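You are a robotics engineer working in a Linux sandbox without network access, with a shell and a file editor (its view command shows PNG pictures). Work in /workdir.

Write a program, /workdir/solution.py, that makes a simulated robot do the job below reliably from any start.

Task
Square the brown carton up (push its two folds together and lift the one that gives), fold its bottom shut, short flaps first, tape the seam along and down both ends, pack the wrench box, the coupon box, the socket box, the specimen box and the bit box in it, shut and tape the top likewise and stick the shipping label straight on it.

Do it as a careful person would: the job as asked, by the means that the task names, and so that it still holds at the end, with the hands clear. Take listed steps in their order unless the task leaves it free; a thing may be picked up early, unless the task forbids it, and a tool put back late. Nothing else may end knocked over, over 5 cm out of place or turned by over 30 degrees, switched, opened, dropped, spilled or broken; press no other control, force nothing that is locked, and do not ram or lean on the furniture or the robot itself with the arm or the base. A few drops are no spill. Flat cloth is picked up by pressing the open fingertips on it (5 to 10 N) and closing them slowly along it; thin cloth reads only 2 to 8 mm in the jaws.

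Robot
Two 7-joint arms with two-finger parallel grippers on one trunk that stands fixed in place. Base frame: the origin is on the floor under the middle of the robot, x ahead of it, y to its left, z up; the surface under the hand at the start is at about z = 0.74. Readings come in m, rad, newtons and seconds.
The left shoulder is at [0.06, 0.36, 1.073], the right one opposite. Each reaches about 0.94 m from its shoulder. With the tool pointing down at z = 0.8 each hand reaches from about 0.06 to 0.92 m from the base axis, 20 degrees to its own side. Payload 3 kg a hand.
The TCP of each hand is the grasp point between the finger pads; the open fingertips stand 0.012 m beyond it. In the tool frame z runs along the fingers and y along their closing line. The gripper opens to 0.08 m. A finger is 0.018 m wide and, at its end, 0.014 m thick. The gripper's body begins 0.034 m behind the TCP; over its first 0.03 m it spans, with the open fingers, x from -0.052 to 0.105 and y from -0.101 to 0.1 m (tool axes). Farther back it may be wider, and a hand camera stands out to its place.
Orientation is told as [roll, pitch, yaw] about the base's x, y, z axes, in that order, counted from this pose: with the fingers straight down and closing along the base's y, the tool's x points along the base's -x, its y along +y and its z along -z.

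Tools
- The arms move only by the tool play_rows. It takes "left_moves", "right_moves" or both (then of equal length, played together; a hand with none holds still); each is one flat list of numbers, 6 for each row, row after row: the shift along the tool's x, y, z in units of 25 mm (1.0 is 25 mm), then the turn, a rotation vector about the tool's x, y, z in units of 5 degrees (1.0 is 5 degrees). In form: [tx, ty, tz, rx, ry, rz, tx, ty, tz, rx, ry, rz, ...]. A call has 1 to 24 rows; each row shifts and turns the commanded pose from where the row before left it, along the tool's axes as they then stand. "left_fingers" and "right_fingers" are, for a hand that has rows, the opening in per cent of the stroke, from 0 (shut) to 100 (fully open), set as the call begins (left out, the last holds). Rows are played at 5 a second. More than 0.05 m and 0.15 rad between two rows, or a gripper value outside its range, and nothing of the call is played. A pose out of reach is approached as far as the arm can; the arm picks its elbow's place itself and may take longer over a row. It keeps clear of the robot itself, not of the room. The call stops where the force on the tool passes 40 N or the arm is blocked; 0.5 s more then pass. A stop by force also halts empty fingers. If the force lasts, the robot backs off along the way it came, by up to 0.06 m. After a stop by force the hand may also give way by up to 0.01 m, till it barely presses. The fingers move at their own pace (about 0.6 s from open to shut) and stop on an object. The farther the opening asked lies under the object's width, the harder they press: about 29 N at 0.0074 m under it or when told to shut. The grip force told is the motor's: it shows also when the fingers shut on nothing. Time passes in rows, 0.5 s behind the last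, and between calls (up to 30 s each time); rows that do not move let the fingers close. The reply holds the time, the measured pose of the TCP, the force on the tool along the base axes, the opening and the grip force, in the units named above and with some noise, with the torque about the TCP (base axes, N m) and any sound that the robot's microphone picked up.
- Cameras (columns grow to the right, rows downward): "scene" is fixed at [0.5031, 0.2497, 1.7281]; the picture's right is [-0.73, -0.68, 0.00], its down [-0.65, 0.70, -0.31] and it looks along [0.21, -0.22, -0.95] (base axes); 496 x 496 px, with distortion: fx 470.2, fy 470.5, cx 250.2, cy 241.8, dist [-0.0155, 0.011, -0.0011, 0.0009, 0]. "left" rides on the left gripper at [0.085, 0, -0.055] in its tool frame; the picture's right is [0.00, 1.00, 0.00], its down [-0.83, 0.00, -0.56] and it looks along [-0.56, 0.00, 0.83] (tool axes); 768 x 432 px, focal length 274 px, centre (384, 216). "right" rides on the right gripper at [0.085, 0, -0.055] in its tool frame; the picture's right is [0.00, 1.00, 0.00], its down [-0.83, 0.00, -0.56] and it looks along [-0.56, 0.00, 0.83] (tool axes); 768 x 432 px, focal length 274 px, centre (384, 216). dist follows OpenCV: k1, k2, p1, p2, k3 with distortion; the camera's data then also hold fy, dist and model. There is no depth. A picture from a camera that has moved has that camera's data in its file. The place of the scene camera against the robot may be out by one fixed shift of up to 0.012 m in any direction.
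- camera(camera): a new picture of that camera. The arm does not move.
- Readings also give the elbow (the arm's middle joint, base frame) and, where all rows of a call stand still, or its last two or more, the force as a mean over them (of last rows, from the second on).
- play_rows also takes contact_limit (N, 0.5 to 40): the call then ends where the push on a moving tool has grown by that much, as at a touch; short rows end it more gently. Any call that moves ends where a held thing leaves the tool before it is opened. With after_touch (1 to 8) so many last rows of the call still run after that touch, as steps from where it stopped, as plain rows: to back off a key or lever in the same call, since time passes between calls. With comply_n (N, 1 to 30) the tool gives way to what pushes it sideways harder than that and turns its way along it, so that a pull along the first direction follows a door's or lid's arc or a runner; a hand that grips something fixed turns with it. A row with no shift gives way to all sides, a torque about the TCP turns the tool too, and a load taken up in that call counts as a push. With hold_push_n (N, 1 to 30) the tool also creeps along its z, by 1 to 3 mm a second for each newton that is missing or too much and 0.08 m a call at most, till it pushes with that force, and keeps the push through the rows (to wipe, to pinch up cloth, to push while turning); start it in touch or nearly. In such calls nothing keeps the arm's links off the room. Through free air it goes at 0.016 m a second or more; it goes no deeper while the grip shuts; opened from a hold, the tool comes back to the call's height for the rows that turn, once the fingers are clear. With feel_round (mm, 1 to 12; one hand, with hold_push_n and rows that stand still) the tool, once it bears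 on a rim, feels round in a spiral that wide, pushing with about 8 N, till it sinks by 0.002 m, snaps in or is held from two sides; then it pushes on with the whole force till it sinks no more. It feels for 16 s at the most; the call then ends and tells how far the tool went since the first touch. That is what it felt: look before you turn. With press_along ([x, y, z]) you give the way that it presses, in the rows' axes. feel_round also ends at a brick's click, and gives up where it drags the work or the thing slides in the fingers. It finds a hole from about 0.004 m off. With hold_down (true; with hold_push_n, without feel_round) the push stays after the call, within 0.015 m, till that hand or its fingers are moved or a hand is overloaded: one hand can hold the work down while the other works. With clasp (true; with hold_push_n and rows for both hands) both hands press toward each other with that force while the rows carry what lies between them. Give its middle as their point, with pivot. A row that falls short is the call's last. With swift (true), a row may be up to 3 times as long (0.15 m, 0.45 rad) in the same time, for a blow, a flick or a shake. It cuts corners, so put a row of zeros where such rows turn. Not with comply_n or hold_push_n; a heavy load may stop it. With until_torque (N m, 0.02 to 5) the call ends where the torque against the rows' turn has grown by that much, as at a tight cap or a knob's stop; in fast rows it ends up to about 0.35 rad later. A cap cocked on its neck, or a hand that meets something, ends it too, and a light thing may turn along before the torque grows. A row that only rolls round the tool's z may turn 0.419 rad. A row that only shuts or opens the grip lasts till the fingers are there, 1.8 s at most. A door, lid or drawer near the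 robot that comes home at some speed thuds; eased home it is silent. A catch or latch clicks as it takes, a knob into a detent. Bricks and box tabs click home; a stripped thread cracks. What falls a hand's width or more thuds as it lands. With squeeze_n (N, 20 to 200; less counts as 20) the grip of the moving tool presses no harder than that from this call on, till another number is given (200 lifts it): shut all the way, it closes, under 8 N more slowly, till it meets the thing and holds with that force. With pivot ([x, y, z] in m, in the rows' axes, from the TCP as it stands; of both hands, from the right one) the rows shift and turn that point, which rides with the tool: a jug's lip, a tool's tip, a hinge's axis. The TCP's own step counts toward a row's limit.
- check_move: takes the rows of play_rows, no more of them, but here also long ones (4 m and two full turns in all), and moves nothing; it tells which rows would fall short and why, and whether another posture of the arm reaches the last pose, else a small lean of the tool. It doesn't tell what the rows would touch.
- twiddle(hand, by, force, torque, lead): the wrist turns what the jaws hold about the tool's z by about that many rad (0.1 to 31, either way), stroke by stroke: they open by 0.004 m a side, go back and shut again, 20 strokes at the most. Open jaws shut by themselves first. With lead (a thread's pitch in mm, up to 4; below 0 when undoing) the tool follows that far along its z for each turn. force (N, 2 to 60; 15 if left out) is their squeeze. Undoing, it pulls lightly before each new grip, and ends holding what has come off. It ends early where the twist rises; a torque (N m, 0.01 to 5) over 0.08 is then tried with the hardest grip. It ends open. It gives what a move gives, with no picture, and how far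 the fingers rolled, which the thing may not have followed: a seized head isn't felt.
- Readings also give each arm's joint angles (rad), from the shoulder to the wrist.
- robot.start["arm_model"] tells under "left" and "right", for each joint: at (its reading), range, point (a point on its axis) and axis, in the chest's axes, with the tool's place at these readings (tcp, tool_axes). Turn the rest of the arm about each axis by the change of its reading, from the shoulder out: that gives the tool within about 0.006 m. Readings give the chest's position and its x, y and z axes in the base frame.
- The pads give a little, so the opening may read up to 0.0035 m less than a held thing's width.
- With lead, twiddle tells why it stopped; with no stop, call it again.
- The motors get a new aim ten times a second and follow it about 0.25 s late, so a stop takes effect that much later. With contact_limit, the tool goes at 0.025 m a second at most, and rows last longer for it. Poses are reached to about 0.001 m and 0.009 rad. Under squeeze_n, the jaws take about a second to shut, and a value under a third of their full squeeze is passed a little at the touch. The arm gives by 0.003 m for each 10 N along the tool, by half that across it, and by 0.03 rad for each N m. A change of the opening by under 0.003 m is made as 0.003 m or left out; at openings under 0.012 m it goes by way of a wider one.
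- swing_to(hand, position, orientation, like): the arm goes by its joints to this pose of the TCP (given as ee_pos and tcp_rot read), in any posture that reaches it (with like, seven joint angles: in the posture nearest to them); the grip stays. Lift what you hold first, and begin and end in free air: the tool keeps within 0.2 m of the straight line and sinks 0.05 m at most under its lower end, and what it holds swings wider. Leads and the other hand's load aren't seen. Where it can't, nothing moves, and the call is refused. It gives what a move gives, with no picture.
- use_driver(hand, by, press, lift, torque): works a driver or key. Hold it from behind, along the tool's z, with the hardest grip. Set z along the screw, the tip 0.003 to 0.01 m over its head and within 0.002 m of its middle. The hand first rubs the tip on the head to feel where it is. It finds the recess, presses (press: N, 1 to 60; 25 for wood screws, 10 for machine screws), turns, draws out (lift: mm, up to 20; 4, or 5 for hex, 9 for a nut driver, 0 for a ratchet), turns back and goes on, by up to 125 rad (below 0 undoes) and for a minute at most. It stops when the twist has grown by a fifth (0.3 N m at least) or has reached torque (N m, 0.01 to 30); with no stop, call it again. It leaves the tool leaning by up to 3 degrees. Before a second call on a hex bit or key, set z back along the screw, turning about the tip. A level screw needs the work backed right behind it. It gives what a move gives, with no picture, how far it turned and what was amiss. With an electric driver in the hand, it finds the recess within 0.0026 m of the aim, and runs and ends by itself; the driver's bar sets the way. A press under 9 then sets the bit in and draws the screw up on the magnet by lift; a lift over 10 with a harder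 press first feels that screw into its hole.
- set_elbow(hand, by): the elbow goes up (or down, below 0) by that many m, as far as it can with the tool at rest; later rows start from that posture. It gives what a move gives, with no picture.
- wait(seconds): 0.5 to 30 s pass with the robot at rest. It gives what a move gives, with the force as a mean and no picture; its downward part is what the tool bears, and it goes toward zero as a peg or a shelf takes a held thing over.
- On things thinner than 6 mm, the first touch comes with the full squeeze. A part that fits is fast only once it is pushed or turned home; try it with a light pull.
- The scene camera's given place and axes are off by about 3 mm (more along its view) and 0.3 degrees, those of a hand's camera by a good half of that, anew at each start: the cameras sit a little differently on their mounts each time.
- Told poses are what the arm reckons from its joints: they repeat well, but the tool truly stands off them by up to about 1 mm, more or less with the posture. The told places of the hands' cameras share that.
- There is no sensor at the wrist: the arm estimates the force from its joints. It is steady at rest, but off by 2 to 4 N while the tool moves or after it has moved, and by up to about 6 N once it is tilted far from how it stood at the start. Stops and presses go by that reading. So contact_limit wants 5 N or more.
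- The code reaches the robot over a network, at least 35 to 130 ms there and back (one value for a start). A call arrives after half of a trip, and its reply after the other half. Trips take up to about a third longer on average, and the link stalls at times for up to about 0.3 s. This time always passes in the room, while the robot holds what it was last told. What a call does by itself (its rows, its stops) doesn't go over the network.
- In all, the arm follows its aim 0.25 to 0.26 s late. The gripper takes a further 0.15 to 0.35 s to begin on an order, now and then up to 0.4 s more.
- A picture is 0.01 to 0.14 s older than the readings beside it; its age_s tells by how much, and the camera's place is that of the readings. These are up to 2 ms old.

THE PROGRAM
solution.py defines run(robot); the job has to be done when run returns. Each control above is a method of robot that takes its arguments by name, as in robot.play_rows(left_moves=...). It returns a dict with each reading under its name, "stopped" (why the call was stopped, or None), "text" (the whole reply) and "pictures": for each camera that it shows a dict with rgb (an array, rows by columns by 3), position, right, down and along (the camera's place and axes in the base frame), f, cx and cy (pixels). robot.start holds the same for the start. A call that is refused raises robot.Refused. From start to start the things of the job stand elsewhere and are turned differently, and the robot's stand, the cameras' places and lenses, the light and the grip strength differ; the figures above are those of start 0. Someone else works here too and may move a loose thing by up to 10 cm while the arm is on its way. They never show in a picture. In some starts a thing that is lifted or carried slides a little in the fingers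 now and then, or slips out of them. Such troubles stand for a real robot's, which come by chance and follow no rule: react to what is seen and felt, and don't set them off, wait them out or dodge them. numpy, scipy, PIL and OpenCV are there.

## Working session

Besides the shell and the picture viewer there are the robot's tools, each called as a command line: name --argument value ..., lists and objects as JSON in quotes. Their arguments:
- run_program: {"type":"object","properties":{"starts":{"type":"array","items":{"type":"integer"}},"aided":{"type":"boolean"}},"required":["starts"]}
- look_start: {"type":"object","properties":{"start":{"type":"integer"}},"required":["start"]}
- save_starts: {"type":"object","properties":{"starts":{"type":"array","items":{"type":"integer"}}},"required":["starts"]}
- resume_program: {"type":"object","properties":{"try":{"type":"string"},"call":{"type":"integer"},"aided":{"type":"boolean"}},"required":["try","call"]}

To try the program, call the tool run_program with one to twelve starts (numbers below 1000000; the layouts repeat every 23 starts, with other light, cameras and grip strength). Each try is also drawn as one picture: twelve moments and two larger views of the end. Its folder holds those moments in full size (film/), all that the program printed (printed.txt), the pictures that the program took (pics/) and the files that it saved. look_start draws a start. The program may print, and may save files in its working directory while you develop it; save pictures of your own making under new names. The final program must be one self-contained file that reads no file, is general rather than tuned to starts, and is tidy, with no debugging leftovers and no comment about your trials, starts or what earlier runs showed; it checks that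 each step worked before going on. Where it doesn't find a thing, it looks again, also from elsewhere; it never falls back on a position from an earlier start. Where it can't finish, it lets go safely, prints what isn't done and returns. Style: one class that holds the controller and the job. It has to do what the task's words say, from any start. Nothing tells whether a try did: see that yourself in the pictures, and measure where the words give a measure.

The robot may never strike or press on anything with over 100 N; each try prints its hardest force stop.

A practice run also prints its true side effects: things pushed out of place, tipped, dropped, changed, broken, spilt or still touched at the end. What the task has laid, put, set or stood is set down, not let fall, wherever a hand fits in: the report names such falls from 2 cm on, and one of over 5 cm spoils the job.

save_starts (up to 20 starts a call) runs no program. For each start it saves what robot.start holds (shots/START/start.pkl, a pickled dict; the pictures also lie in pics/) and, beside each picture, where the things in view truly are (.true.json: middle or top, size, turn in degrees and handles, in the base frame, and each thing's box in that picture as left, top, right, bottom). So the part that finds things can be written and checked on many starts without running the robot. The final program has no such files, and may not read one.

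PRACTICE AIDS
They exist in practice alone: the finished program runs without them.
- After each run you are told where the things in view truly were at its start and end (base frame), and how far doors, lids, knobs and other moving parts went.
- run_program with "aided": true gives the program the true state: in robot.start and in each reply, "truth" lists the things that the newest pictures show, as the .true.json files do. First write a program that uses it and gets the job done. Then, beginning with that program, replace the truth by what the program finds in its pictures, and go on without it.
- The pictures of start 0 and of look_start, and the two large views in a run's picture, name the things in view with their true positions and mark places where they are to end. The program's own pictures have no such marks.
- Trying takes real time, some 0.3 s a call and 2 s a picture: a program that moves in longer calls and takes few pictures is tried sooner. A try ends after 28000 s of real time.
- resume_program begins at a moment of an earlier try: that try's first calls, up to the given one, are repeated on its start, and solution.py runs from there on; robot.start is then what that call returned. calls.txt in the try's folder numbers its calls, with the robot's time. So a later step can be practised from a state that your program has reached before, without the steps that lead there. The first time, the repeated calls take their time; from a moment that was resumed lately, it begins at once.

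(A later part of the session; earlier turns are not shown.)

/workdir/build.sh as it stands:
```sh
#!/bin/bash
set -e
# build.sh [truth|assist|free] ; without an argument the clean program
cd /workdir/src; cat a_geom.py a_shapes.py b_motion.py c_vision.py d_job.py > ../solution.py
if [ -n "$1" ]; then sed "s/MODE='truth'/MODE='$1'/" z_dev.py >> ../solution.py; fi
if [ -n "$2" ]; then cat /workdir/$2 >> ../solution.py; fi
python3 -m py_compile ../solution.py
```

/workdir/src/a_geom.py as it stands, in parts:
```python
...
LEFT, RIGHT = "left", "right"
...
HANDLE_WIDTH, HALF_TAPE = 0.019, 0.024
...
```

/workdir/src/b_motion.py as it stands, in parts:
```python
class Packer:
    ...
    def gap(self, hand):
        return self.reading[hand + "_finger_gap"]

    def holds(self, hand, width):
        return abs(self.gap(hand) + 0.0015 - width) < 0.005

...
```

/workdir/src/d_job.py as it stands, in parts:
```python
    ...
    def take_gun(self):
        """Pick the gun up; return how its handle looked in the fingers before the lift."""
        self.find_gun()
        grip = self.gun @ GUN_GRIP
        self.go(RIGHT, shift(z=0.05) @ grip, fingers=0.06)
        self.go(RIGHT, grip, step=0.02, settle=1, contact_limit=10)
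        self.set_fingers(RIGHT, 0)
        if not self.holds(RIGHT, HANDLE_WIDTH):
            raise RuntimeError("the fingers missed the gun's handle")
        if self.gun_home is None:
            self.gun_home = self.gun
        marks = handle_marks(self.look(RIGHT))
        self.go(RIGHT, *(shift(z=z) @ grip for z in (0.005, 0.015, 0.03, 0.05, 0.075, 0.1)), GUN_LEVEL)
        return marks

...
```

```bash
cd /workdir && cat src/a_geom.py src/b_motion.py
```

```text
"""Squares up a flat carton, packs it, tapes it and labels it with two arms.

Poses are 4 x 4 matrices in the base frame; lengths are in metres, angles in
degrees. Two-handed moves are planned for the left hand in the carton's frame
and mirrored for the right.
"""
import itertools

import cv2
import numpy as np
from scipy.spatial.transform import Rotation

LEFT, RIGHT = "left", "right"
HANDS = (LEFT, RIGHT)
X, Y, Z = np.eye(3)
MIRROR = np.diag([1.0, -1.0, 1.0, 1.0])


def shift(x=0.0, y=0.0, z=0.0):
    pose = np.eye(4)
    pose[:3, 3] = x, y, z
    return pose


def turn(axis, angle):
    pose = np.eye(4)
    pose[:3, :3] = Rotation.from_rotvec(axis * np.radians(angle)).as_matrix()
    return pose


def aim(z, x):
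    """The orientation with these z and x axes."""
    pose = np.eye(4)
    pose[:3, :3] = np.column_stack([x, np.cross(z, x), z])
    return pose


def place(x, y, yaw):
    """The frame of a thing on the table; its origin is at floor height."""
    return shift(x, y) @ turn(Z, yaw)


def mirror(pose):
    return MIRROR @ pose @ MIRROR


def apply(pose, points):
    return np.asarray(points) @ pose[:3, :3].T + pose[:3, 3]


def yaw_of(pose):
    return np.degrees(np.arctan2(pose[1, 0], pose[0, 0]))


def sin_cos(angle):
    return np.sin(np.radians(angle)), np.cos(np.radians(angle))


def difference(a, b):
    """The shift (base axes) and the rotation vector (a's axes) from a to b."""
    return b[:3, 3] - a[:3, 3], Rotation.from_matrix(a[:3, :3].T @ b[:3, :3]).as_rotvec()


def apart(a, b):
    """The distance and the angle between two poses."""
    step, twist = difference(a, b)
    return np.linalg.norm(step), np.degrees(np.linalg.norm(twist))


def near(a, b, distance, angle):
    return bool(np.all(np.less_equal(apart(a, b), (distance, angle))))


def between(a, b, part):
    step, twist = difference(a, b)
    pose = shift(*step * part) @ a
    pose[:3, :3] = a[:3, :3] @ Rotation.from_rotvec(twist * part).as_matrix()
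    return pose


def sweep(start, end, step=6.0):
    """Evenly spaced angles after start, up to end."""
    return np.linspace(start, end, int(abs(end - start) / step) + 2)[1:]


def patch(frame, xs, ys, z):
    """Points that cover a level rectangle."""
    grid = [np.linspace(low, high, int((high - low) / 0.006) + 2) for low, high in (xs, ys)]
    return apply(frame, [(x, y, z) for x, y in itertools.product(*grid)])


def room(frame, blocks, points):
    """The least distance from the points to blocks given by their corners in a frame."""
    local = apply(np.linalg.inv(frame), points)
    least = np.inf
    for low, high in blocks:
        out = np.maximum(np.subtract(low, local), np.subtract(local, high))
        signed = np.linalg.norm(np.maximum(out, 0), axis=1) + np.minimum(out.max(axis=1), 0)
        least = min(least, signed.min(initial=np.inf))
    return least


# The hand, named after the side that its camera is on when it points down.
CAMERA_BEHIND = aim(-Z, -X)
CAMERA_OUTSIDE = aim(-Z, Y)
OVERLOOK = shift(0.58, 0.24, 1.03) @ turn(Y, -10) @ CAMERA_BEHIND
BESIDE = shift(0.68, 0.21) @ CAMERA_OUTSIDE
TIP, FINGER_HALF, FINGER_THICK, OPEN = 0.012, 0.009, 0.014, 0.08
TIP_EDGES = [(-FINGER_HALF, 0, TIP), (FINGER_HALF, 0, TIP)]
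SHOULDER = {LEFT: np.array([0.06, 0.36, 1.073]), RIGHT: np.array([0.06, -0.36, 1.073])}

# The carton: half sizes between the creases and over the board, and the heights
# of its upper face when it stands on its open top flaps and on its shut bottom.
TABLE = 0.74
BOARD, SLOT = 0.0035, 0.003
HALF_L, HALF_W, FLAP = 0.105, 0.075, 0.075
OUTER_L, OUTER_W, HALF_TUBE = HALF_L + BOARD, HALF_W + BOARD, 0.123
LEFT_FOLD, RIGHT_FOLD = HALF_L, -HALF_L - 2 * HALF_W
BOTTOM_FACE, TOP_FACE = 0.9155, 0.8425
WORKPLACE = place(0.672, -0.065, 0)

# The tape gun's frame is at its roller, with x pointing away from the handle.
GUN_HEIGHT, ROLLER, ROLL, HUB, ROLL_TOP = 0.769, 0.012, 0.053, 0.036, 0.7935
ROLL_AT, HANDLE_Y, HANDLE_ENDS = (-0.103, 0.059), 0.0316, (-0.293, -0.163)
GUN_GRIP = shift(-0.172, HANDLE_Y, GUN_HEIGHT) @ CAMERA_BEHIND
GUN_LEVEL = shift(0.62, -0.44, 0.95) @ CAMERA_BEHIND
HANDLE_WIDTH, HALF_TAPE = 0.019, 0.024
GUN_END, ON_TOP = OUTER_L + ROLLER, ROLLER - 0.003

# The label's frame is at its middle, with x pointing into the feeder.
LABEL_HEIGHT, LABEL_HALF, LABEL_FREE = 0.815, (0.05, 0.032), 0.0333
LABEL_DEPTH, LABEL_PITCH = 0.013, 54
LABEL_PINCH = turn(Y, LABEL_PITCH) @ aim(X, -Y) @ shift(z=-TIP)

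# Colours against the table's wood, as logarithms: brightness, red over green, blue over
# green, then how far the first and the other two may stray.
RED, GREEN = (-0.55, 0.62, 0.17, 1.0, 0.35), (-0.15, -0.53, -0.05, 0.9, 0.25)
BLUE, YELLOW = (-0.35, -0.48, 0.65, 0.9, 0.28), (0.1, -0.02, -0.52, 0.6, 0.25)
WHITE, DARK = (0.4, -0.15, 0.25, 0.4, 0.15), (-0.9, -0.2, 0.35, 0.7, 0.25)

# Each box: its size, its colour and where it is let go in the carton (along, to which
# side, on what height).
BOXES = {
    "wrench": ((0.15, 0.036, 0.022), GREEN, (0.02, -1, 0.747)),
    "coupon": ((0.09, 0.04, 0.024), BLUE, (-0.047, 1, 0.747)),
    "socket": ((0.08, 0.052, 0.032), RED, (0.048, 1, 0.747)),
    "specimen": ((0.072, 0.04, 0.03), YELLOW, (-0.014, -1, 0.769)),
    "bit": ((0.06, 0.045, 0.028), WHITE, (0.035, 1, 0.779)),
}


class Packer:
    """Controls the robot and does the job."""

    def __init__(self, robot):
        self.robot = robot
        self.reading = robot.start
        self.told = {hand: self.pose(hand) for hand in HANDS}
        self.carton = None
        self.gun = None
        self.gun_home = None
        self.gun_longer = 0.0
        self.label = None
        self.boxes = {}

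    # Moving

    def pose(self, hand):
        pose = shift(*self.reading[hand + "_ee_pos"])
        pose[:3, :3] = Rotation.from_euler("xyz", self.reading[hand + "_tcp_rot"]).as_matrix()
        return pose @ CAMERA_BEHIND

    def gap(self, hand):
        return self.reading[hand + "_finger_gap"]

    def holds(self, hand, width):
        return abs(self.gap(hand) + 0.0015 - width) < 0.005

    def move(self, ways, step=0.04, swing=7.5, fingers=None, settle=0, **options):
        """Lead each hand through its poses, by at most step and swing a row."""
        tracks = {hand: [self.told[hand]] for hand in ways}
        for goals in zip(*ways.values()):
            legs = [(track, track[-1], goal) for track, goal in zip(tracks.values(), goals)]
            spans = np.array([apart(start, goal) for _, start, goal in legs]) / (step, swing)
            count = max(1, int(np.ceil(spans.max() - 1e-6)))
            for track, start, goal in legs:
                track += [between(start, goal, (i + 1) / count) for i in range(count)]
        for track in tracks.values():
            track += [track[-1]] * settle
        rows = len(next(iter(tracks.values()))) - 1
        for first in range(0, rows, 24):
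            self.play({hand: track[first:first + 25] for hand, track in tracks.items()},
                      fingers, options)

    def play(self, tracks, fingers, options, tries=3):
        call = dict(options)
        for hand, track in tracks.items():
            rows = []
            for start, goal in zip(track, track[1:]):
                step, twist = difference(start, goal)
                rows += [*(step @ start[:3, :3] / 0.025), *(np.degrees(twist) / 5)]
            call[hand + "_moves"] = [float(value) for value in rows]
            if fingers is not None:
                call[hand + "_fingers"] = float(np.clip(100 * fingers / OPEN, 0, 100))
        try:
            self.reading = self.robot.play_rows(**call)
        except self.robot.Refused:
            self.wait(0.5)
            self.told.update({hand: self.pose(hand) for hand in tracks})
            if tries == 1:
                raise
            left_off = np.argmin(sum(
                np.array([apart(self.told[hand], pose) for pose in track[1:]]) @ (1, 0.005)
                for hand, track in tracks.items()))
            self.play({hand: [self.told[hand], *track[1 + left_off:]] for hand, track in tracks.items()},
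                      fingers, options, tries - 1)
            return
        stopped = self.reading["stopped"]
        for hand, track in tracks.items():
            cut_short = stopped or f"{hand} hand out of reach" in self.reading["text"]
            self.told[hand] = self.pose(hand) if cut_short else track[-1]
        if stopped:
            raise RuntimeError(f"the move was stopped: {stopped}")
        for hand, track in tracks.items():
            if not near(self.told[hand], track[-1], 0.004, 3):
                raise RuntimeError(f"the {hand} hand fell short of its pose")

    def go(self, hand, *poses, **options):
        self.move({hand: poses}, **options)

    def go_by(self, hand, x, y, z, **options):
        self.go(hand, shift(x, y, z) @ self.told[hand], **options)

    def go_both(self, frame, poses, **options):
        self.move({LEFT: [frame @ pose for pose in poses],
                   RIGHT: [frame @ mirror(pose) for pose in poses]}, **options)

    def spread(self, out, up):
        self.move({LEFT: [shift(0, out, up) @ self.told[LEFT]],
                   RIGHT: [shift(0, -out, up) @ self.told[RIGHT]]})

    def touch(self, hand, pose):
        """Go slowly toward the pose till the hand presses on something; tell whether it does."""
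        try:
            self.go(hand, pose, step=0.002, settle=1, contact_limit=10)
        except RuntimeError:
            if not self.reading["stopped"]:
                raise
        return bool(self.reading["stopped"])

    def set_fingers(self, hand, gap):
        self.go_by(hand, 0, 0, 0, fingers=gap, settle=3)

    def wait(self, seconds):
        self.reading = self.robot.wait(seconds=seconds)

    def withdraw(self, hand):
        """Open the fingers a little, draw the hand back along them and raise it."""
        if self.told[hand][2, 3] < 0.98:
            self.set_fingers(hand, self.gap(hand) + 0.015)
            self.go(hand, self.told[hand] @ shift(z=-0.05), step=0.015)
            self.go_by(hand, 0, 0, max(1.0 - self.told[hand][2, 3], 0))

    def attempt(self, action, *arguments):
        """Tell whether the action went through without trouble."""
        try:
            action(*arguments)
        except (RuntimeError, self.robot.Refused) as trouble:
            print(f"Trouble in {action.__name__}: {trouble}")
            return False
        return True

    @staticmethod
    def within_reach(hand, pose):
        wrist = apply(pose, (0, 0, -0.2104)) - SHOULDER[hand]
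        along = wrist @ pose[:3, 2]
        return np.hypot(np.sqrt(wrist @ wrist - along ** 2) - 0.088, along) < 0.703

    def reachable(self, hand, pose):
        """The pose, drawn toward the shoulder as far as the arm needs."""
        inward = SHOULDER[hand] - pose[:3, 3]
        for _ in range(30):
            if not self.within_reach(hand, pose):
                pose = shift(*0.01 * inward[:2]) @ pose
        return pose

    @staticmethod
    def hand_room(pose, gap, points):
        """How near the hand comes to the points."""
        blocks = [((-0.026, -0.101, -0.11), (0.026, 0.101, -0.034)),
                  ((-0.052, -0.03, -0.082), (0.11, 0.03, -0.045)),
                  ((-0.045, -0.045, -0.3), (0.045, 0.045, -0.11))]
        for side in (-1, 1):
            for thick, low, high in ((FINGER_THICK, -0.008, TIP), (0.025, -0.034, -0.008)):
                inner, outer = sorted((side * gap / 2, side * (gap / 2 + thick)))
                blocks.append(((-FINGER_HALF, inner, low), (FINGER_HALF, outer, high)))
        return room(pose, blocks, points)

    @staticmethod
    def leaning(tilt):
        """The left hand pointing down and inward, its camera outside."""
        return turn(X, -tilt) @ CAMERA_OUTSIDE

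    @staticmethod
    def on_flap(hinge, out, angle, radius, hand, tips, press=0.0, inside=False):
        """The pose in which the tips bear on a flap that is folded inward by the angle."""
        sin, cos = sin_cos(angle)
        normal, along = out * cos + Z * sin, Z * cos - out * sin
        if inside:
            normal = -normal
        tips = apply(hand, tips)
        clear = (0 if inside else BOARD) - press - (tips @ normal).min()
        return shift(*hinge + normal * clear + along * (radius - (tips @ along).mean())) @ hand

    def on_long_flap(self, face, angle, radius, tilt, press=0.0, inside=False):
        hinge = np.array([0, HALF_W, face - BOARD])
        return self.on_flap(hinge, Y, angle, radius, self.leaning(tilt), TIP_EDGES, press, inside)
```

```bash
cd /workdir && cat src/a_shapes.py src/c_vision.py src/z_dev.py; ./build.sh dev; tail -5 solution.py
```

```text
# Shapes are lists of rectangles, each a corner and two sides; a line has one side only.


def cuboid(low, high):
    sides = np.diag(np.subtract(high, low))
    return [(low + sides[i] * end, sides[i - 1], sides[i - 2]) for i in range(3) for end in (0, 1)]


def line(start, end):
    return start, end - start, np.zeros(3)


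def level(xs, ys, z):
    return [(np.array([xs[0], ys[0], z]), X * (xs[1] - xs[0]), Y * (ys[1] - ys[0]))]


def circle(centre, radius, z):
    points = np.array([(*centre, z)]) + [radius * turn(Z, angle)[:3, 0] for angle in range(0, 361, 15)]
    return [line(*ends) for ends in zip(points, points[1:])]


def moved(pose, shape):
    return [(apply(pose, corner), pose[:3, :3] @ u, pose[:3, :3] @ v) for corner, u, v in shape]


def flat_shape():
    """The four upper flaps of the flat carton, with the layer under them at the folds."""
    slot = np.array([0, LEFT_FOLD - 2 * HALF_W, 0.7525])
    shape = []
    for fold, wall in (((0, LEFT_FOLD, 0.7475), 0.0445), ((0, RIGHT_FOLD, 0.7525), 0.048)):
        inset = np.copysign(SLOT, fold[1]) * Y
        for out in (X, -X):
            corner = fold - inset + wall * out
            shape += [(corner, FLAP * out, slot - fold + 2 * inset),
                      (corner, FLAP * out, (TABLE - fold[2]) * Z)]
    return shape


def lying_shape(lean):
    """The tube on its side, with its upright walls leaning to the right by that much."""
    sin, cos = sin_cos(lean)
    corner = np.array([0, -HALF_L - BOARD / 2, TABLE])
    width, wall = (2 * HALF_L + BOARD) * Y, (2 * HALF_W + BOARD) * (Z * cos - Y * sin)
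    return [(start - half * X, 2 * half * X, side) for start, side, half in (
        (corner, width, HALF_TUBE), (corner + wall, width, HALF_TUBE),
        (corner, wall, HALF_TUBE - BOARD), (corner + width, wall, HALF_TUBE - BOARD))]


def carton_shape(face, short, long):
    """The standing carton, its pairs of short and long upper flaps folded inward by these angles."""
    shape = []
    for yaw, angles, out, half, z in ((0, short, HALF_L, HALF_W, face - 0.008),
                                      (90, long, HALF_W, HALF_L, face - 0.0045)):
        wall = np.array([BOARD / 2, -half, TABLE]), 2 * half * Y, (z - TABLE) * Z
        flap = np.array([BOARD / 2, SLOT - half, 0]), 2 * (half - SLOT) * Y, FLAP * Z
        for end, angle in zip((0, 180), np.broadcast_to(angles, 2)):
            side = turn(Z, yaw + end) @ shift(out)
            shape += moved(side, [wall]) + moved(side @ shift(z=z) @ turn(Y, -angle), [flap])
    return shape


def taped_shape(face):
    return (cuboid((-HALF_L - 0.001, -HALF_W - 0.001, TABLE), (HALF_L + 0.001, HALF_W + 0.001, face - 0.003))
            + level((-HALF_L, HALF_L), (-HALF_TAPE, HALF_TAPE), face - 0.0025))


def box_shape(size, inset=0.0):
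    x, y = np.array(size[:2]) / 2 - inset
    return cuboid((-x, -y, TABLE + inset), (x, y, TABLE + size[2]))


def handle_shape(inset=0.0):
    return cuboid(np.add((HANDLE_ENDS[0], HANDLE_Y - HANDLE_WIDTH / 2, 0.753), inset),
                  np.subtract((HANDLE_ENDS[1], HANDLE_Y + HANDLE_WIDTH / 2, 0.785), inset))


def label_shape(z, inset=0.0):
    x, y = np.subtract(LABEL_HALF, inset)
    return level((-x, x), (-y, y), z)


def outline(shape, eye):
    """Points on the shape's edges that can be seen from the eye, and the edges' directions."""
    rows = []
    for corner, u, v in shape:
        for start, side in ((corner, u), (corner + v, u), (corner, v), (corner + u, v)):
            length, ray = np.linalg.norm(side), start + side / 2 - eye
            count = int(np.ceil(np.linalg.norm(np.cross(side, ray)) / (ray @ ray) / 0.03))
            rows += [(*start + side * (i + 0.5) / count, *side / length) for i in range(count)]
    rows = np.array(rows)
    rows = rows[np.unique(rows[:, :3].round(4), axis=0, return_index=True)[1]]
    rays = rows[:, :3] - eye
    seen = np.ones(len(rows), bool)
    for corner, u, v in shape:
        normal = np.cross(u, v)
        part = (corner - eye) @ normal / (rays @ normal + 1e-15)
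        hit = eye + part[:, None] * rays - corner
        inside = [np.abs(hit @ side - side @ side / 2) < side @ side * 0.499 for side in (u, v)]
        seen &= ~((part > 0) & (part < 0.995) & inside[0] & inside[1])
    return rows[seen, :3], rows[seen, 3:]


# Pictures

WAYS = 16


def project(view, points):
    local = (points - view["eye"]) @ view["axes"]
    return view["centre"] + view["f"] * local[..., :2] / np.maximum(local[..., 2:], 1e-3)


def sample(view, image, points):
    """The image's values at those of the points that are in view."""
    u, v = pixels_of(view, points)
    return image[v, u][view["free"][v, u] > 0]


def pixels_of(view, points):
    last = np.array(view["free"].shape[::-1]) - 1
    return np.moveaxis(np.rint(np.clip(project(view, points), 0, last)).astype(int), -1, 0)


def blanked(view, bodies):
    """The view without the pixels that these bodies, each given by its corners, cover."""
    free = view["free"].copy()
    for corners in bodies:
        if np.all((corners - view["eye"]) @ view["axes"][:, 2] > 0.01):
            cv2.fillConvexPoly(free, cv2.convexHull(project(view, corners).astype(np.int32)), 0)
    return {**view, "free": free}


def make_view(picture, hand, gap):
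    """A hand's picture with its camera, its edges and the pixels free of fingers."""
    image = np.log(np.ascontiguousarray(picture["rgb"], np.float32) + 12)
    mix = np.float32([[0, 1, 0], [1, -1, -1], [0, 0, 1]])
    view = {"eye": np.array(picture["position"]), "f": picture["f"],
            "centre": np.array([picture["cx"], picture["cy"]]),
            "axes": np.column_stack([picture[axis] for axis in ("right", "down", "along")]),
            "edges": edge_maps(image), "colours": cv2.GaussianBlur(image, (0, 0), 0.7) @ mix,
            "free": np.pad(np.ones(np.subtract(image.shape[:2], 6), np.uint8), 3)}
    profile = ((-0.002, 0.014), (0.017, 0.014), (0.004, -0.02), (0.03, -0.03))
    fingers = [[(x, side * (gap / 2 + out), z) for x in (-0.011, 0.011) for out, z in profile]
               for side in (-1, 1)]
    return blanked(view, apply(hand, fingers))


def handle_marks(view):
    """The pixel row where the red handle in the hand ends, and its width near the camera."""
    u = int(view["centre"][0])
    strip = view["colours"][-75:, u - 14:u + 15].mean(axis=1) * (0.5, 1, 1)
    end = np.linalg.norm(strip[2:] - strip[:-2], axis=1).argmax()
    red = view["colours"][10:60, u - 130:u + 130, 1:].sum(axis=2) > 0.25
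    return np.array([end, np.median(red.sum(axis=1))])


def likeness(view, colour):
    """How like the colour (0 to 255) each pixel is; shade counts for little."""
    wood = sample(view, view["colours"], patch(np.eye(4), (0.55, 0.95), (-0.55, 0.45), TABLE))
    misfit = (view["colours"] - np.median(wood, axis=0) - colour[:3]) / (colour[3], colour[4], colour[4])
    return (255 * np.exp(-(misfit ** 2).sum(axis=2))).astype(np.uint8)


def edge_maps(image):
    """For each direction, how clearly (0 to 255) a straight edge runs that way through each pixel."""
    slope_x, slope_y = (cv2.Sobel(image, -1, dx, 1 - dx, scale=0.125) for dx in (1, 0))
    u, v = np.meshgrid(*[np.arange(-7, 8)] * 2)
    maps = []
    for way in range(WAYS):
        sin, cos = sin_cos(180 * way / WAYS)
        stroke = np.exp(-(u * cos + v * sin) ** 2 / 40 - (v * cos - u * sin) ** 2 / 1.2)
        across = cv2.filter2D(slope_y * float(cos) - slope_x * float(sin), -1, stroke / stroke.sum())
        strength = np.sqrt(cv2.transform(across ** 2, np.full((1, 3), 1 / 3)))
        maps.append(np.maximum(strength - cv2.GaussianBlur(strength, (0, 0), 4), 0))
    maps = np.maximum(np.array(maps) - np.median(np.max(maps, axis=0)), 0)
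    strongest = cv2.dilate(maps.max(axis=0), np.ones((7, 7), np.uint8))
    return np.array([cv2.GaussianBlur(way, (0, 0), 1.7) for way in 255 * maps / (strongest + 0.004)], np.uint8)


def support(view, maps, points, directions, places):
    """For each place (x, y, yaw in radians), the maps' sum at the points and how many are in view."""
    def placed(local):
        turned = (local[:, 0] + 1j * local[:, 1]) * np.exp(1j * places[:, 2:])
        return np.stack(np.broadcast_arrays(turned.real + places[:, :1], turned.imag + places[:, 1:2],
                                            local[:, 2]), axis=-1)

    points, way = placed(points), 0
    if len(maps) > 1:
        run = project(view, points + 0.002 * (placed(directions) - placed(0 * directions)))
        run -= project(view, points)
        way = np.rint(np.arctan2(run[..., 1], run[..., 0]) * WAYS / np.pi).astype(int) % WAYS
    u, v = pixels_of(view, points)
    free = view["free"][v, u]
    return (maps[way, v, u] * free).sum(axis=1) / 255, free.sum(axis=1)


def fit(shape, views, guess, span, turn_span, paints=()):
    """The place near the guess where a shape best matches the views, and how well (0 to 1).

    The matches are those of the shape's edges and of each paint, which is a shape whose
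    edges lie in a colour, and that colour.
    """
    parts = [shape] + [part for part, _ in paints]
    evidence = [[view["edges"]] + [likeness(view, colour)[None] for _, colour in paints]
                for view in views]
    step = np.clip(span / 10, 0.002, 0.008)
    unit = np.array([1, 1, 1 / max(np.hypot(*corner[:2]) for corner, _, _ in shape)])
    reach = np.ceil(np.array([span, span, np.radians(turn_span)]) / (step * unit)).astype(int)
    grid = np.array(list(itertools.product(*(range(-n, n + 1) for n in reach))))
    places = np.array([*guess[:2, 3], np.radians(yaw_of(guess))]) + grid * step * unit
    around = np.array(list(itertools.product((-1, 0, 1), repeat=3)))
    while step > 0.0003:
        sums = np.zeros((2, len(parts), len(places)))
        for view, layers in zip(views, evidence):
            eye = apply(np.linalg.inv(guess), view["eye"])
            for layer, (part, maps) in enumerate(zip(parts, layers)):
                points, directions = outline(part, eye)
                slack = int(0.6 * step * view["f"] / np.linalg.norm(points.mean(axis=0) - eye))
                maps = np.array([cv2.dilate(image, np.ones((2 * slack + 1,) * 2)) for image in maps])
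                for first in range(0, len(places), 1000):
                    batch = slice(first, first + 1000)
                    sums[:, layer, batch] += support(view, maps, points, directions, places[batch])
                sums[1, layer] += 0.1 * len(points)
        matches = sums[0] / sums[1]
        order = np.argsort(-(matches.sum(axis=0) + matches[0]))[:40]
        guess = place(*places[order[0], :2], np.degrees(places[order[0], 2]))
        step /= 2
        places = np.unique((places[order, None] + around * step * unit).reshape(-1, 3).round(7), axis=0)
    return guess, matches[:, order[0]]

    # Seeing

    def look(self, hand):
        """Take a picture; an open hand at rest is free, so its told place is set right."""
        if self.gap(hand) > OPEN - 0.002:
            self.told[hand] = shift(*difference(self.told[hand], self.pose(hand))[0]) @ self.told[hand]
        picture = self.robot.camera(camera=hand)["pictures"][hand]
        return make_view(picture, self.pose(hand), self.gap(hand))

    def search(self, what, hands, see, movers=None):
        """Look with these hands till see finds something in the views, also from elsewhere."""
        for step in (None, (0, 0, 0.05), (-0.06, 0, 0.02), (0.1, 0, 0)):
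            if step:
                self.move({hand: [self.reachable(hand, shift(*step) @ self.told[hand])]
                           for hand in movers or hands}, settle=2)
            found = see([self.look(hand) for hand in hands])
            if found:
                return found
        raise RuntimeError(f"{what} is not to be seen")

    def see_carton(self, views, *shapes, span=0.04):
        """Place the carton by the first shape; tell whether it matches better than the others."""
        for reach in ((span, 250 * span), (0.16, 45)):
            frame, (match,) = fit(shapes[0], views, self.carton, *reach)
            if match > 0.145:
                if any(fit(other, views, frame, 0.002, 0.5)[1][0] > match for other in shapes[1:]):
                    return False
                self.carton = frame
                return True
        return False

    def box_top(self, name):
        frame, (length, width, height) = self.boxes[name]
        return patch(frame, (-length / 2, length / 2), (-width / 2, width / 2), TABLE + height)

    def see_box(self, views, name):
        """Look for a box where it was, then everywhere, lying on any of its faces."""
        def match(size, guess, *reach):
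            return fit(box_shape(size), views, guess, *reach, [(box_shape(size, 0.004), colour)])

        (length, width, height), colour, _ = BOXES[name]
        others = [self.box_top(other) for other in self.boxes if other != name]
        views = [blanked(view, others) for view in views]
        searches = [(size, place(0.74, 0.26, 0), 0.22, 90) for size in
                    ((length, width, height), (length, height, width), (width, height, length))]
        if name in self.boxes:
            searches.insert(0, (*self.boxes[name][::-1], 0.01, 12))
        for size, *where in searches:
            frame, matches = match(size, *where)
            if matches[1] > 0.3 and matches @ (1, 0.1) > 0.22:
                self.boxes[name] = match(size, frame, 0.006, 6)[0], size
                return True
        return False

    def see_gun(self, views):
        middle = shift(0.15, -0.04)
        edges = handle_shape() + circle(ROLL_AT, HUB, ROLL_TOP) + circle(ROLL_AT, ROLL, ROLL_TOP)
        red = handle_shape(0.004) + circle(ROLL_AT, HUB - 0.008, ROLL_TOP)
        for y, *reach in ((-0.47, 0.16, 45), (-0.47, 0.22, 180), (-0.1, 0.22, 180)):
            frame, matches = fit(moved(middle, edges), views, place(0.74, y, 10), *reach,
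                                 [(moved(middle, red), RED)])
            if np.all(matches > (0.2, 0.55)):
                self.gun = frame @ middle
                return True
        return False

    def see_label(self, views):
        feeder = level((-0.02, 0.06), (-0.044, 0.044), LABEL_HEIGHT)
        frame, matches = fit(label_shape(LABEL_HEIGHT), views, place(0.88, -0.33, 0), 0.16, 45,
                             [(label_shape(LABEL_HEIGHT, 0.002), WHITE), (feeder, DARK)])
        if np.all(matches > (0.22, 0.4, 0.2)):
            self.label = frame
            return True
        return False

    def flank(self, height):
        """Hold the open hands to both sides of the carton, their cameras looking at it."""
        self.go_both(place(*self.carton[:2, 3], 0), [shift(0, 0.16, height) @ CAMERA_OUTSIDE],
                     fingers=OPEN, settle=2)

    def find_carton(self, *shapes):
        """Place the carton by the first shape, and return the views that showed it."""
        return self.search("the carton", HANDS, lambda views: self.see_carton(views, *shapes) and views)

    def survey(self):
        self.go_both(np.eye(4), [OVERLOOK], fingers=OPEN, settle=2)
        self.carton = place(0.71, -0.01, 0)
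        missing = {"the flat carton": lambda views: self.see_carton(views, flat_shape(), span=0.14),
                   "the tape gun": lambda views: self.see_gun(views[1:]),
                   "the label": lambda views: self.see_label(views[1:])}
        for name in BOXES:
            missing[f"the {name} box"] = lambda views, name=name: self.see_box(views[:1], name)

        def see_all(views):
            for what in [what for what, see in missing.items() if see(views)]:
                del missing[what]
            return not missing

        try:
            self.search("something", HANDS, see_all)
        except RuntimeError as trouble:
            raise RuntimeError(f"{', '.join(missing)}: {trouble}") from trouble

    def clutter(self, *without):
        """Points on the tops of the things that stand round the carton."""
        parts = [self.box_top(name) for name in self.boxes if name not in without]
        roll = patch(np.eye(4), (-ROLL, ROLL), (-ROLL, ROLL), ROLL_TOP + 0.003)
        roll = roll[np.hypot(roll[:, 0], roll[:, 1]) < ROLL + 0.002]
        parts += [apply(self.gun @ shift(*ROLL_AT), roll),
                  patch(self.gun, HANDLE_ENDS, (HANDLE_Y - 0.012, HANDLE_Y + 0.012), 0.788),
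                  patch(self.gun, (-0.06, ROLLER), (-ROLLER, 0.025), ROLL_TOP + 0.003),
                  patch(self.label, (-0.026, 0.092), (-0.06, 0.06), LABEL_HEIGHT)]
        return np.vstack(parts)


# ---------------- development wrapper ----------------
import pickle, sys, re, time
def _f(v,n=1): return '['+' '.join(f'{a:.{n}f}' for a in v)+']'
def _wrap(a,m): return (a+m/2)%m-m/2
_fit=fit; _fits=[]
def fit(*a,**k):
    r=_fit(*a,**k); _fits.append(_f(r[1]*100,0)); return r
_hm=handle_marks
def handle_marks(v):
    m=_hm(v); print('m',_f(m,0),end=' '); return m
class Dev(Packer):
    MODE='truth'
    def __init__(s,robot):
        super().__init__(robot); s.T={}; s.n=0; s.rec=0; s.shots=[]
    def where(s):
        f=sys._getframe(); o=[]
        while f:
            n=f.f_code.co_name
            if n not in('where','play','move','go','go_by','go_both','spread','set_fingers','follow','folds','roll','press','feel','bend','log','look','note','report','search','find_carton','find_box','<dictcomp>','flank','<lambda>','<listcomp>','see_all','see') and not n.startswith('see_') and 'solution' in f.f_code.co_filename: o.append(f'{n}:{f.f_lineno}')
            f=f.f_back
        return o[0] if o else ''
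    def feel(s,*a):
        d,g=super().feel(*a); print(f'feel {d*1e3:.0f}/{g*1e3:.1f}',end=' '); return d,g
    def play(s,tracks,fingers,options,*more):
        s.T={}
        if more: print(s.n,s.where(),'REFUSED')
        try: return super().play(tracks,fingers,options,*more)
        finally:
            s.n+=1; r=s.reading
            extra=[l for l in r['text'].split('\n') if not l.startswith(('clock','left_','right_','chest','left joints','right joints','stops so far'))]
            o=[f"{h[0]} e{_f((s.pose(h)[:3,3]-t[-1][:3,3])*1e3)} F{_f(r[h+'_contact_force'],0)} g{s.gap(h)*1e3:.1f}/{r[h+'_grasp_force']:.0f} q{_f(r[h+'_joint angles'],1)}" for h,t in tracks.items()]
            s.log(f"{r['clock']:.0f}s",*o,*extra)
            if any(('heard' not in l or 'thud' in l) and 'contact' not in l for l in extra): print(s.n,s.where(),*[l[:90] for l in extra])
    def log(s,*a):
        with open('log.txt','a') as f: print(s.n,s.where(),*a,file=f)
    def wait(s,t): super().wait(t); s.n+=1
    def look(s,camera):
        real=s.robot
        class Tap:
            def camera(_,camera):
                r=real.camera(camera=camera); s.n+=1
                s.T.update({t['name']:t for t in r.get('truth') or []}); s.raw=dict(r['pictures'][camera]); return r
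        s.robot=Tap()
        try: v=super().look(camera)
        finally: s.robot=real
        s.raw.update(camera=camera,gap=s.gap(camera),hand=s.pose(camera))
        pickle.dump(dict(kind='look',where=s.where(),views=[{**s.raw,'rgb':cv2.imencode('.png',s.raw['rgb'])[1]}],T=s.T,carton=s.carton,gun=s.gun,label=s.label,boxes=s.boxes),open(f'look_{s.n:03d}_{s.where().split(":")[0]}.pkl','wb'))
        s.log('look',camera); return v
    def flaps(s):
        return ' '.join(f"{k.replace('brown carton ','').replace(' flap','').replace('bottom','b').replace('top','t').replace('wall','w').replace(' ','.')}:{t['now']:.0f}" for k,t in sorted(s.T.items()) if 'now' in t)
    def true_carton(s,flat,lying,guess):
        T=s.T
        if flat:
            if 'brown carton' in T: t=T['brown carton']; return place(*t['centre'][:2],t['yaw']+90)
            for k,d in (('brown carton back wall',-0.15),('brown carton left wall',0.03)):
                if k in T:
                    t=T[k]; a=_wrap(np.degrees(np.arctan2(t['axis'][1],t['axis'][0])),180); return place(*t['centre'][:2],a)@shift(0,-d)
            return None
        pts=[];ang=[]
        for k,t in T.items():
            if not k.startswith('brown carton') or 'inside' in k: continue
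            side='front' if k=='brown carton' else k.split()[2]
            if lying and 'flap' in k: continue
            pts.append((side,np.array(t['pivot'] if 'flap' in k else t['centre'])[:2]))
            if 'axis' in t and abs(t['axis'][2])<0.3: ang.append(np.degrees(np.arctan2(t['axis'][1],t['axis'][0])))
            if k=='brown carton': ang.append(t['yaw'])
        if not pts or not ang: return None
        g=yaw_of(guess); yaw=g+np.mean([_wrap(a-g,90) for a in ang]); W=turn(Z,yaw)[:2,:2]; c=[]
        for side,p in pts:
            d=0.105 if side in('left','right') else 0 if lying else 0.075
            opts=[p-W@(np.array(e)*d) for e in((1,0),(-1,0),(0,1),(0,-1))]
            c.append(min(opts,key=lambda o:np.linalg.norm(o-guess[:2,3])))
        return place(*np.mean(c,0),yaw)
    def report(s,tag,ok,got,true,old=None,sym=360,extra=''):
        o=[tag,'ok' if ok else 'NOT FOUND',*_fits]; _fits.clear(); bad=not ok
        if ok:
            o+=[_f(got[:2,3],3),f'{yaw_of(got):.1f}']
            if old is not None: o+=['moved',_f((got-old)[:2,3]*1e3,0)]
            if true is not None:
                e=(got[:2,3]-true[:2,3])*1e3; a=_wrap(yaw_of(got)-yaw_of(true),sym); o+=['err',_f(e),f'{a:.1f}d']; bad=np.linalg.norm(e)>7 or abs(a)>(8 if sym==180 else 3)
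        s.log(*o,extra)
        if bad and not (not ok and tag in BOXES and s.where().startswith(('hover','pack'))): print(s.n,s.where(),*o)
        return ok
    def see_carton(s,views,*shapes,**k):
        old=s.carton; _fits.clear(); ok=super().see_carton(views,*shapes,**k)
        return s.report('carton',ok,s.carton,s.true_carton(len(shapes[0])==8 and shapes[0][0][0][2]>0.745,len(shapes[0])==4,s.carton),old,extra=s.flaps())
    def see_box(s,views,name,*a,**k):
        old=s.boxes.get(name,[None])[0]; _fits.clear(); ok=super().see_box(views,name,*a,**k); t=s.T.get(name+' box')
        return s.report(name,ok,ok and s.boxes[name][0],t and place(*t['centre'][:2],t['yaw']),old,180)
    def see_gun(s,views):
        old=s.gun; _fits.clear(); ok=super().see_gun(views); t=s.T.get('red tape gun')
        return s.report('gun',ok,s.gun,t and place(*t['centre'][:2],t['yaw'])@shift(0.1407,-0.0487),old)
    def see_label(s,views):
        old=s.label; _fits.clear(); ok=super().see_label(views); t=s.T.get('shipping label')
        return s.report('label',ok,s.label,t and place(*t['centre'][:2],t['yaw']+90),old)
    def see_laid_label(s,views):
        _fits.clear(); ok=super().see_laid_label(views); r=np.linalg.inv(s.carton)@s.label
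        print('label',*_fits,_f(r[:2,3]*1e3,0),f'{yaw_of(r):.1f}',end='; '); return ok
    def put_gun_back(s):
        print(f"G{s.reading['right_grasp_force']:.0f}",end='; '); super().put_gun_back()
    def grip_box(s,name,g):
        print(f"{name[:3]} f{g['free']*1e3:.0f} dip{g['dip']*1e3:.0f} o{g['offset']*1e3:.0f} y{yaw_of(g['pose']):.0f}",end='; '); super().grip_box(name,g)
    def attempt(s,action,*a):
        def tapped(*a):
            try: action(*a)
            except Exception as e:
                import traceback; print('@',s.n,[f'{f.name}:{f.lineno}' for f in traceback.extract_tb(e.__traceback__)][1:4],end=' '); raise
        tapped.__name__=action.__name__
        return super().attempt(tapped,*a)
def run(robot):
    Dev(robot).do_job()
                import traceback; print('@',s.n,[f'{f.name}:{f.lineno}' for f in traceback.extract_tb(e.__traceback__)][1:4],end=' '); raise
        tapped.__name__=action.__name__
        return super().attempt(tapped,*a)
def run(robot):
    Dev(robot).do_job()
```

```bash
cd /workdir && for d in runs/056_start*; do echo -n "$d: "; grep -E "start_strip|take_gun" $d/log.txt 2>/dev/null | grep -oE " r e\[[^]]*\] F\[[^]]*\] g[0-9.]+/[0-9]+" | grep -oE "g[0-9.]+/[0-9]+" | awk -F'[g/]' '$2<40{printf "%s ",$2}'; echo; done; ls runs | tail -30; df -h /workdir | tail -1
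```

```text
runs/056_start27: 21.8 22.2 21.8 21.8 21.8 21.8 21.8 22.2 21.8 21.8 21.8 21.8 21.8 
runs/056_start30: 21.8 22.0 21.8 21.8 21.8 21.8 21.8 21.8 22.2 21.8 21.8 21.8 21.8 21.8 
runs/056_start31: 22.0 22.0 22.0 22.0 22.0 22.0 22.0 22.0 22.0 22.0 22.0 22.0 
runs/056_start32: 22.0 22.0 22.0 22.0 22.0 22.0 22.0 22.0 22.0 22.7 22.7 22.7 28.4 
runs/056_start33: 
runs/056_start34: 21.8 22.1 22.1 22.1 22.1 22.1 21.8 21.8 22.6 22.1 22.1 22.1 21.8 
runs/056_start46: 22.0 22.3 22.0 22.0 22.0 22.0 
runs/056_start47: 21.8 22.1 21.8 21.8 21.8 21.8 21.8 22.1 21.8 21.8 21.8 21.8 
runs/056_start48: 21.9 22.1 21.9 21.9 21.9 21.9 21.9 22.4 21.9 21.9 21.9 21.9 
runs/056_start49: 21.8 22.0 22.0 22.0 22.0 21.8 21.8 22.4 22.0 22.0 22.0 21.8 21.8 22.2 22.0 22.0 22.0 21.8 21.8 22.2 22.0 22.0 21.8 21.8 21.8 22.4 22.0 22.0 21.8 21.8 
runs/056_start51: 21.8 22.1 22.1 21.8 21.8 21.8 21.8 22.4 22.1 21.8 21.8 21.8 
runs/056_start52: 22.0 22.0 22.0 22.0 22.0 22.0 22.0 22.0 22.0 22.0 22.0 22.0 
054_start25
054_start26
054_start27
054_start29
054_start30
054_start5
055_start25
056_start27
056_start30
056_start31
056_start32
056_start33
056_start34
056_start46
056_start47
056_start48
056_start49
056_start51
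056_start52
057_start33
058_start47
059_start47
060_start47
061_start47
062_start47
063_start47
064_start47
065_start52
066_start49
067_start46
/dev/vda        252G  3.2G   78G   4% /
```

```bash
cd /workdir && grep -nE "start_strip|fetch_gun|take_gun|finish_strip" runs/056_start32/log.txt | cut -c1-170 | tail -24; cat runs/056_start32/printed.txt | cut -c1-600; sed -n 295,312p src/d_job.py
```

```text
280:250 fetch_gun:904 579s r e[0.2 -0.4 0.4] F[-1 3 1] g22.0/25 q[0.1 0.9 -0.4 1.7 0.5 0.7 -0.6]
281:251 fetch_gun:908 look right
282:252 fetch_gun:909 582s r e[47.3 -182.5 -225.6] F[-1 1 3] g0.0/20 q[0.2 0.7 -0.4 1.7 0.4 0.8 -0.6] stopped in row 5 (right hand): the held thing left the tool; the com
288:257 fetch_gun:898 592s r e[-0.1 0.7 0.6] F[1 3 1] g79.9/0 q[0.3 0.5 -0.6 1.7 0.3 1.0 -0.6]
289:258 fetch_gun:899 594s r e[0.2 -0.0 0.9] F[-1 0 2] g79.9/0 q[0.2 0.6 -0.5 1.9 0.4 0.8 -0.6]
290:259 fetch_gun:900 look right
291:259 fetch_gun:900 gun ok [30 79] [0.886 -0.505] 9.2 moved [0 -0] 
292:260 fetch_gun:902 597s r e[0.2 -0.6 -0.7] F[-2 1 3] g59.8/0 q[0.2 0.8 -0.5 1.7 0.5 0.8 -0.6]
293:261 fetch_gun:903 600s r e[0.3 0.5 0.0] F[1 -0 2] g59.8/0 q[0.2 0.9 -0.4 1.7 0.5 0.7 -0.7]
294:262 fetch_gun:904 602s r e[-0.0 0.4 -0.8] F[0 0 4] g22.0/25 q[0.2 0.9 -0.4 1.7 0.5 0.7 -0.7]
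295:263 fetch_gun:908 look right
296:264 fetch_gun:909 608s r e[-0.1 -0.2 -0.9] F[-1 -0 -3] g22.0/26 q[0.1 0.6 -0.4 1.7 1.3 2.0 0.7]
297:265 fetch_gun:909 612s r e[-0.1 0.2 -0.9] F[-3 -1 -3] g22.0/25 q[0.2 1.0 -0.2 1.1 1.8 1.6 1.0]
298:266 fetch_gun:913 look right
299:267 start_strip:990 614s r e[-0.1 -0.2 -0.9] F[-2 0 -2] g22.0/25 q[0.2 1.2 -0.2 0.9 1.8 1.6 1.0]
300:268 start_strip:991 616s r e[0.6 0.0 0.0] F[3 1 -1] g22.0/25 q[0.2 1.1 -0.2 1.1 1.8 1.6 1.0] heard: rip
301:269 start_strip:992 620s r e[0.1 0.3 -0.4] F[-1 1 -2] g22.0/25 q[0.2 1.0 -0.2 1.1 1.8 1.6 1.1] heard: rip, snap, rip, rip
302:270 start_strip:993 621s r e[1.7 -1.1 0.9] F[4 2 -1] g22.7/25 q[0.2 0.9 -0.2 1.2 1.8 1.6 1.0]
303:271 start_strip:993 623s r e[1.4 -0.4 2.1] F[3 2 0] g22.7/25 q[0.2 0.9 -0.2 1.2 1.8 1.6 1.0]
304:272 start_strip:993 624s r e[1.8 -0.4 4.9] F[2 2 4] g22.7/25 q[0.2 0.9 -0.2 1.2 1.8 1.6 1.0]
305:273 start_strip:997 627s r e[2.3 -1.0 5.1] F[5 2 5] g28.4/25 q[0.3 0.7 -0.2 1.5 1.8 1.6 0.9]
306:274 finish_strip:1002 627s l e[1.1 -2.4 6.0] F[0 -1 -1] g60.1/2 q[1.1 0.6 -0.4 1.8 -0.0 0.5 0.8]
307:275 finish_strip:1003 629s l e[0.1 -1.6 4.0] F[0 1 -0] g59.8/0 q[0.6 0.4 -0.1 1.9 0.1 0.8 -0.3]
308:276 finish_strip:1004 631s l e[-25.7 46.4 56.6] F[-2 -0 6] g79.9/1 q[0.2 0.5 0.3 1.9 0.6 0.6 -1.3] stopped in row 7 (left hand): the force on the tool passed its limi
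3 survey:638 gun ok [31 77] [0.883 -0.497] 10.0 err [-8.4 2.2] -0.0d
3 survey:638 label ok [38 71 42] [0.880 -0.344] 0.0 err [-12.5 1.5] 0.0d
82 fetch_gun:900 gun ok [31 80] [0.884 -0.502] 9.6 moved [1 -5] err [-7.4 -2.4] -0.4d
m [39 160] m [37 161] feel 2/6.7 feel 11/1.3 G24; wre f14 dip0 o0 y1; cou f9 dip0 o0 y88; soc f56 dip0 o0 y93; spe f10 dip0 o0 y94; bit f48 dip6 o0 y178; 244 tape_seam:1018 carton ok [17] [0.665 -0.083] 3.5 moved [0 -4] err [-1.1 -7.3] 1.1d
m [36 156] 252 fetch_gun:909 stopped in row 5 (right hand): the held thing left the tool; the commanded pose is now the
@ 252 ['start_strip:988', 'fetch_gun:909', 'go:458'] Trouble in start_strip: the move was stopped: stopped in row 5 (right hand): the held thing left the tool; the commanded pose is now the measured one
G20; m [40 161] m [40 164] feel 5/4.0 276 finish_strip:1004 stopped in row 7 (left hand): the force on the tool passed its limit at 41 N (the readings
@ 276 ['finish_strip:1004', 'go:458', 'move:421'] Trouble in finish_strip: the move was stopped: stopped in row 7 (left hand): the force on the tool passed its limit at 41 N (the readings are from after the stop); the commanded pose is now the measured one
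G25; 287 is_taped:951 carton NOT FOUND [9] [11]
290 is_taped:951 carton NOT FOUND [11] [13]
293 is_taped:951 carton NOT FOUND [12] [13]
296 is_taped:951 carton NOT FOUND [10] [12]
@ 296 ['tape_seam:1027', 'is_taped:951', 'find_carton:621'] Trouble in tape_seam: the carton is not to be seen
G0; Not done: tape the top, stick the label on
        self.touch(RIGHT, shift(z=-0.001) @ grip)
        self.set_fingers(RIGHT, 0.06)
        self.gun, self.gun_home = self.gun_home, None
        self.go(RIGHT, shift(z=0.06) @ grip, self.reachable(RIGHT, shift(z=0.2) @ grip))

    def put_gun_back(self):
        """Lay the gun where it was taken, picking it up again if it has been lost."""
        for _ in range(6):
            if self.has_gun():
                self.attempt(self.lay_gun_down)
            else:
                self.withdraw(RIGHT)
                if self.gun_home is not None:
                    self.attempt(self.take_gun)
            if self.gun_home is None:
                return
        raise RuntimeError("could not put the tape gun back")
```

```bash
cd /workdir && python3 - <<'E'
p='src/d_job.py'; s=open(p).read()
s=s.replace('''        if not self.holds(RIGHT, HANDLE_WIDTH):
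            raise RuntimeError("the gun has twisted in the fingers")''','''        if self.gap(RIGHT) > HANDLE_WIDTH + 0.005:
            raise RuntimeError("the gun has twisted in the fingers")''')
open(p,'w').write(s)
E
./build.sh dev && rm -rf tmp/src_068 && cp -r src tmp/src_068
```

```text
(no output)
```

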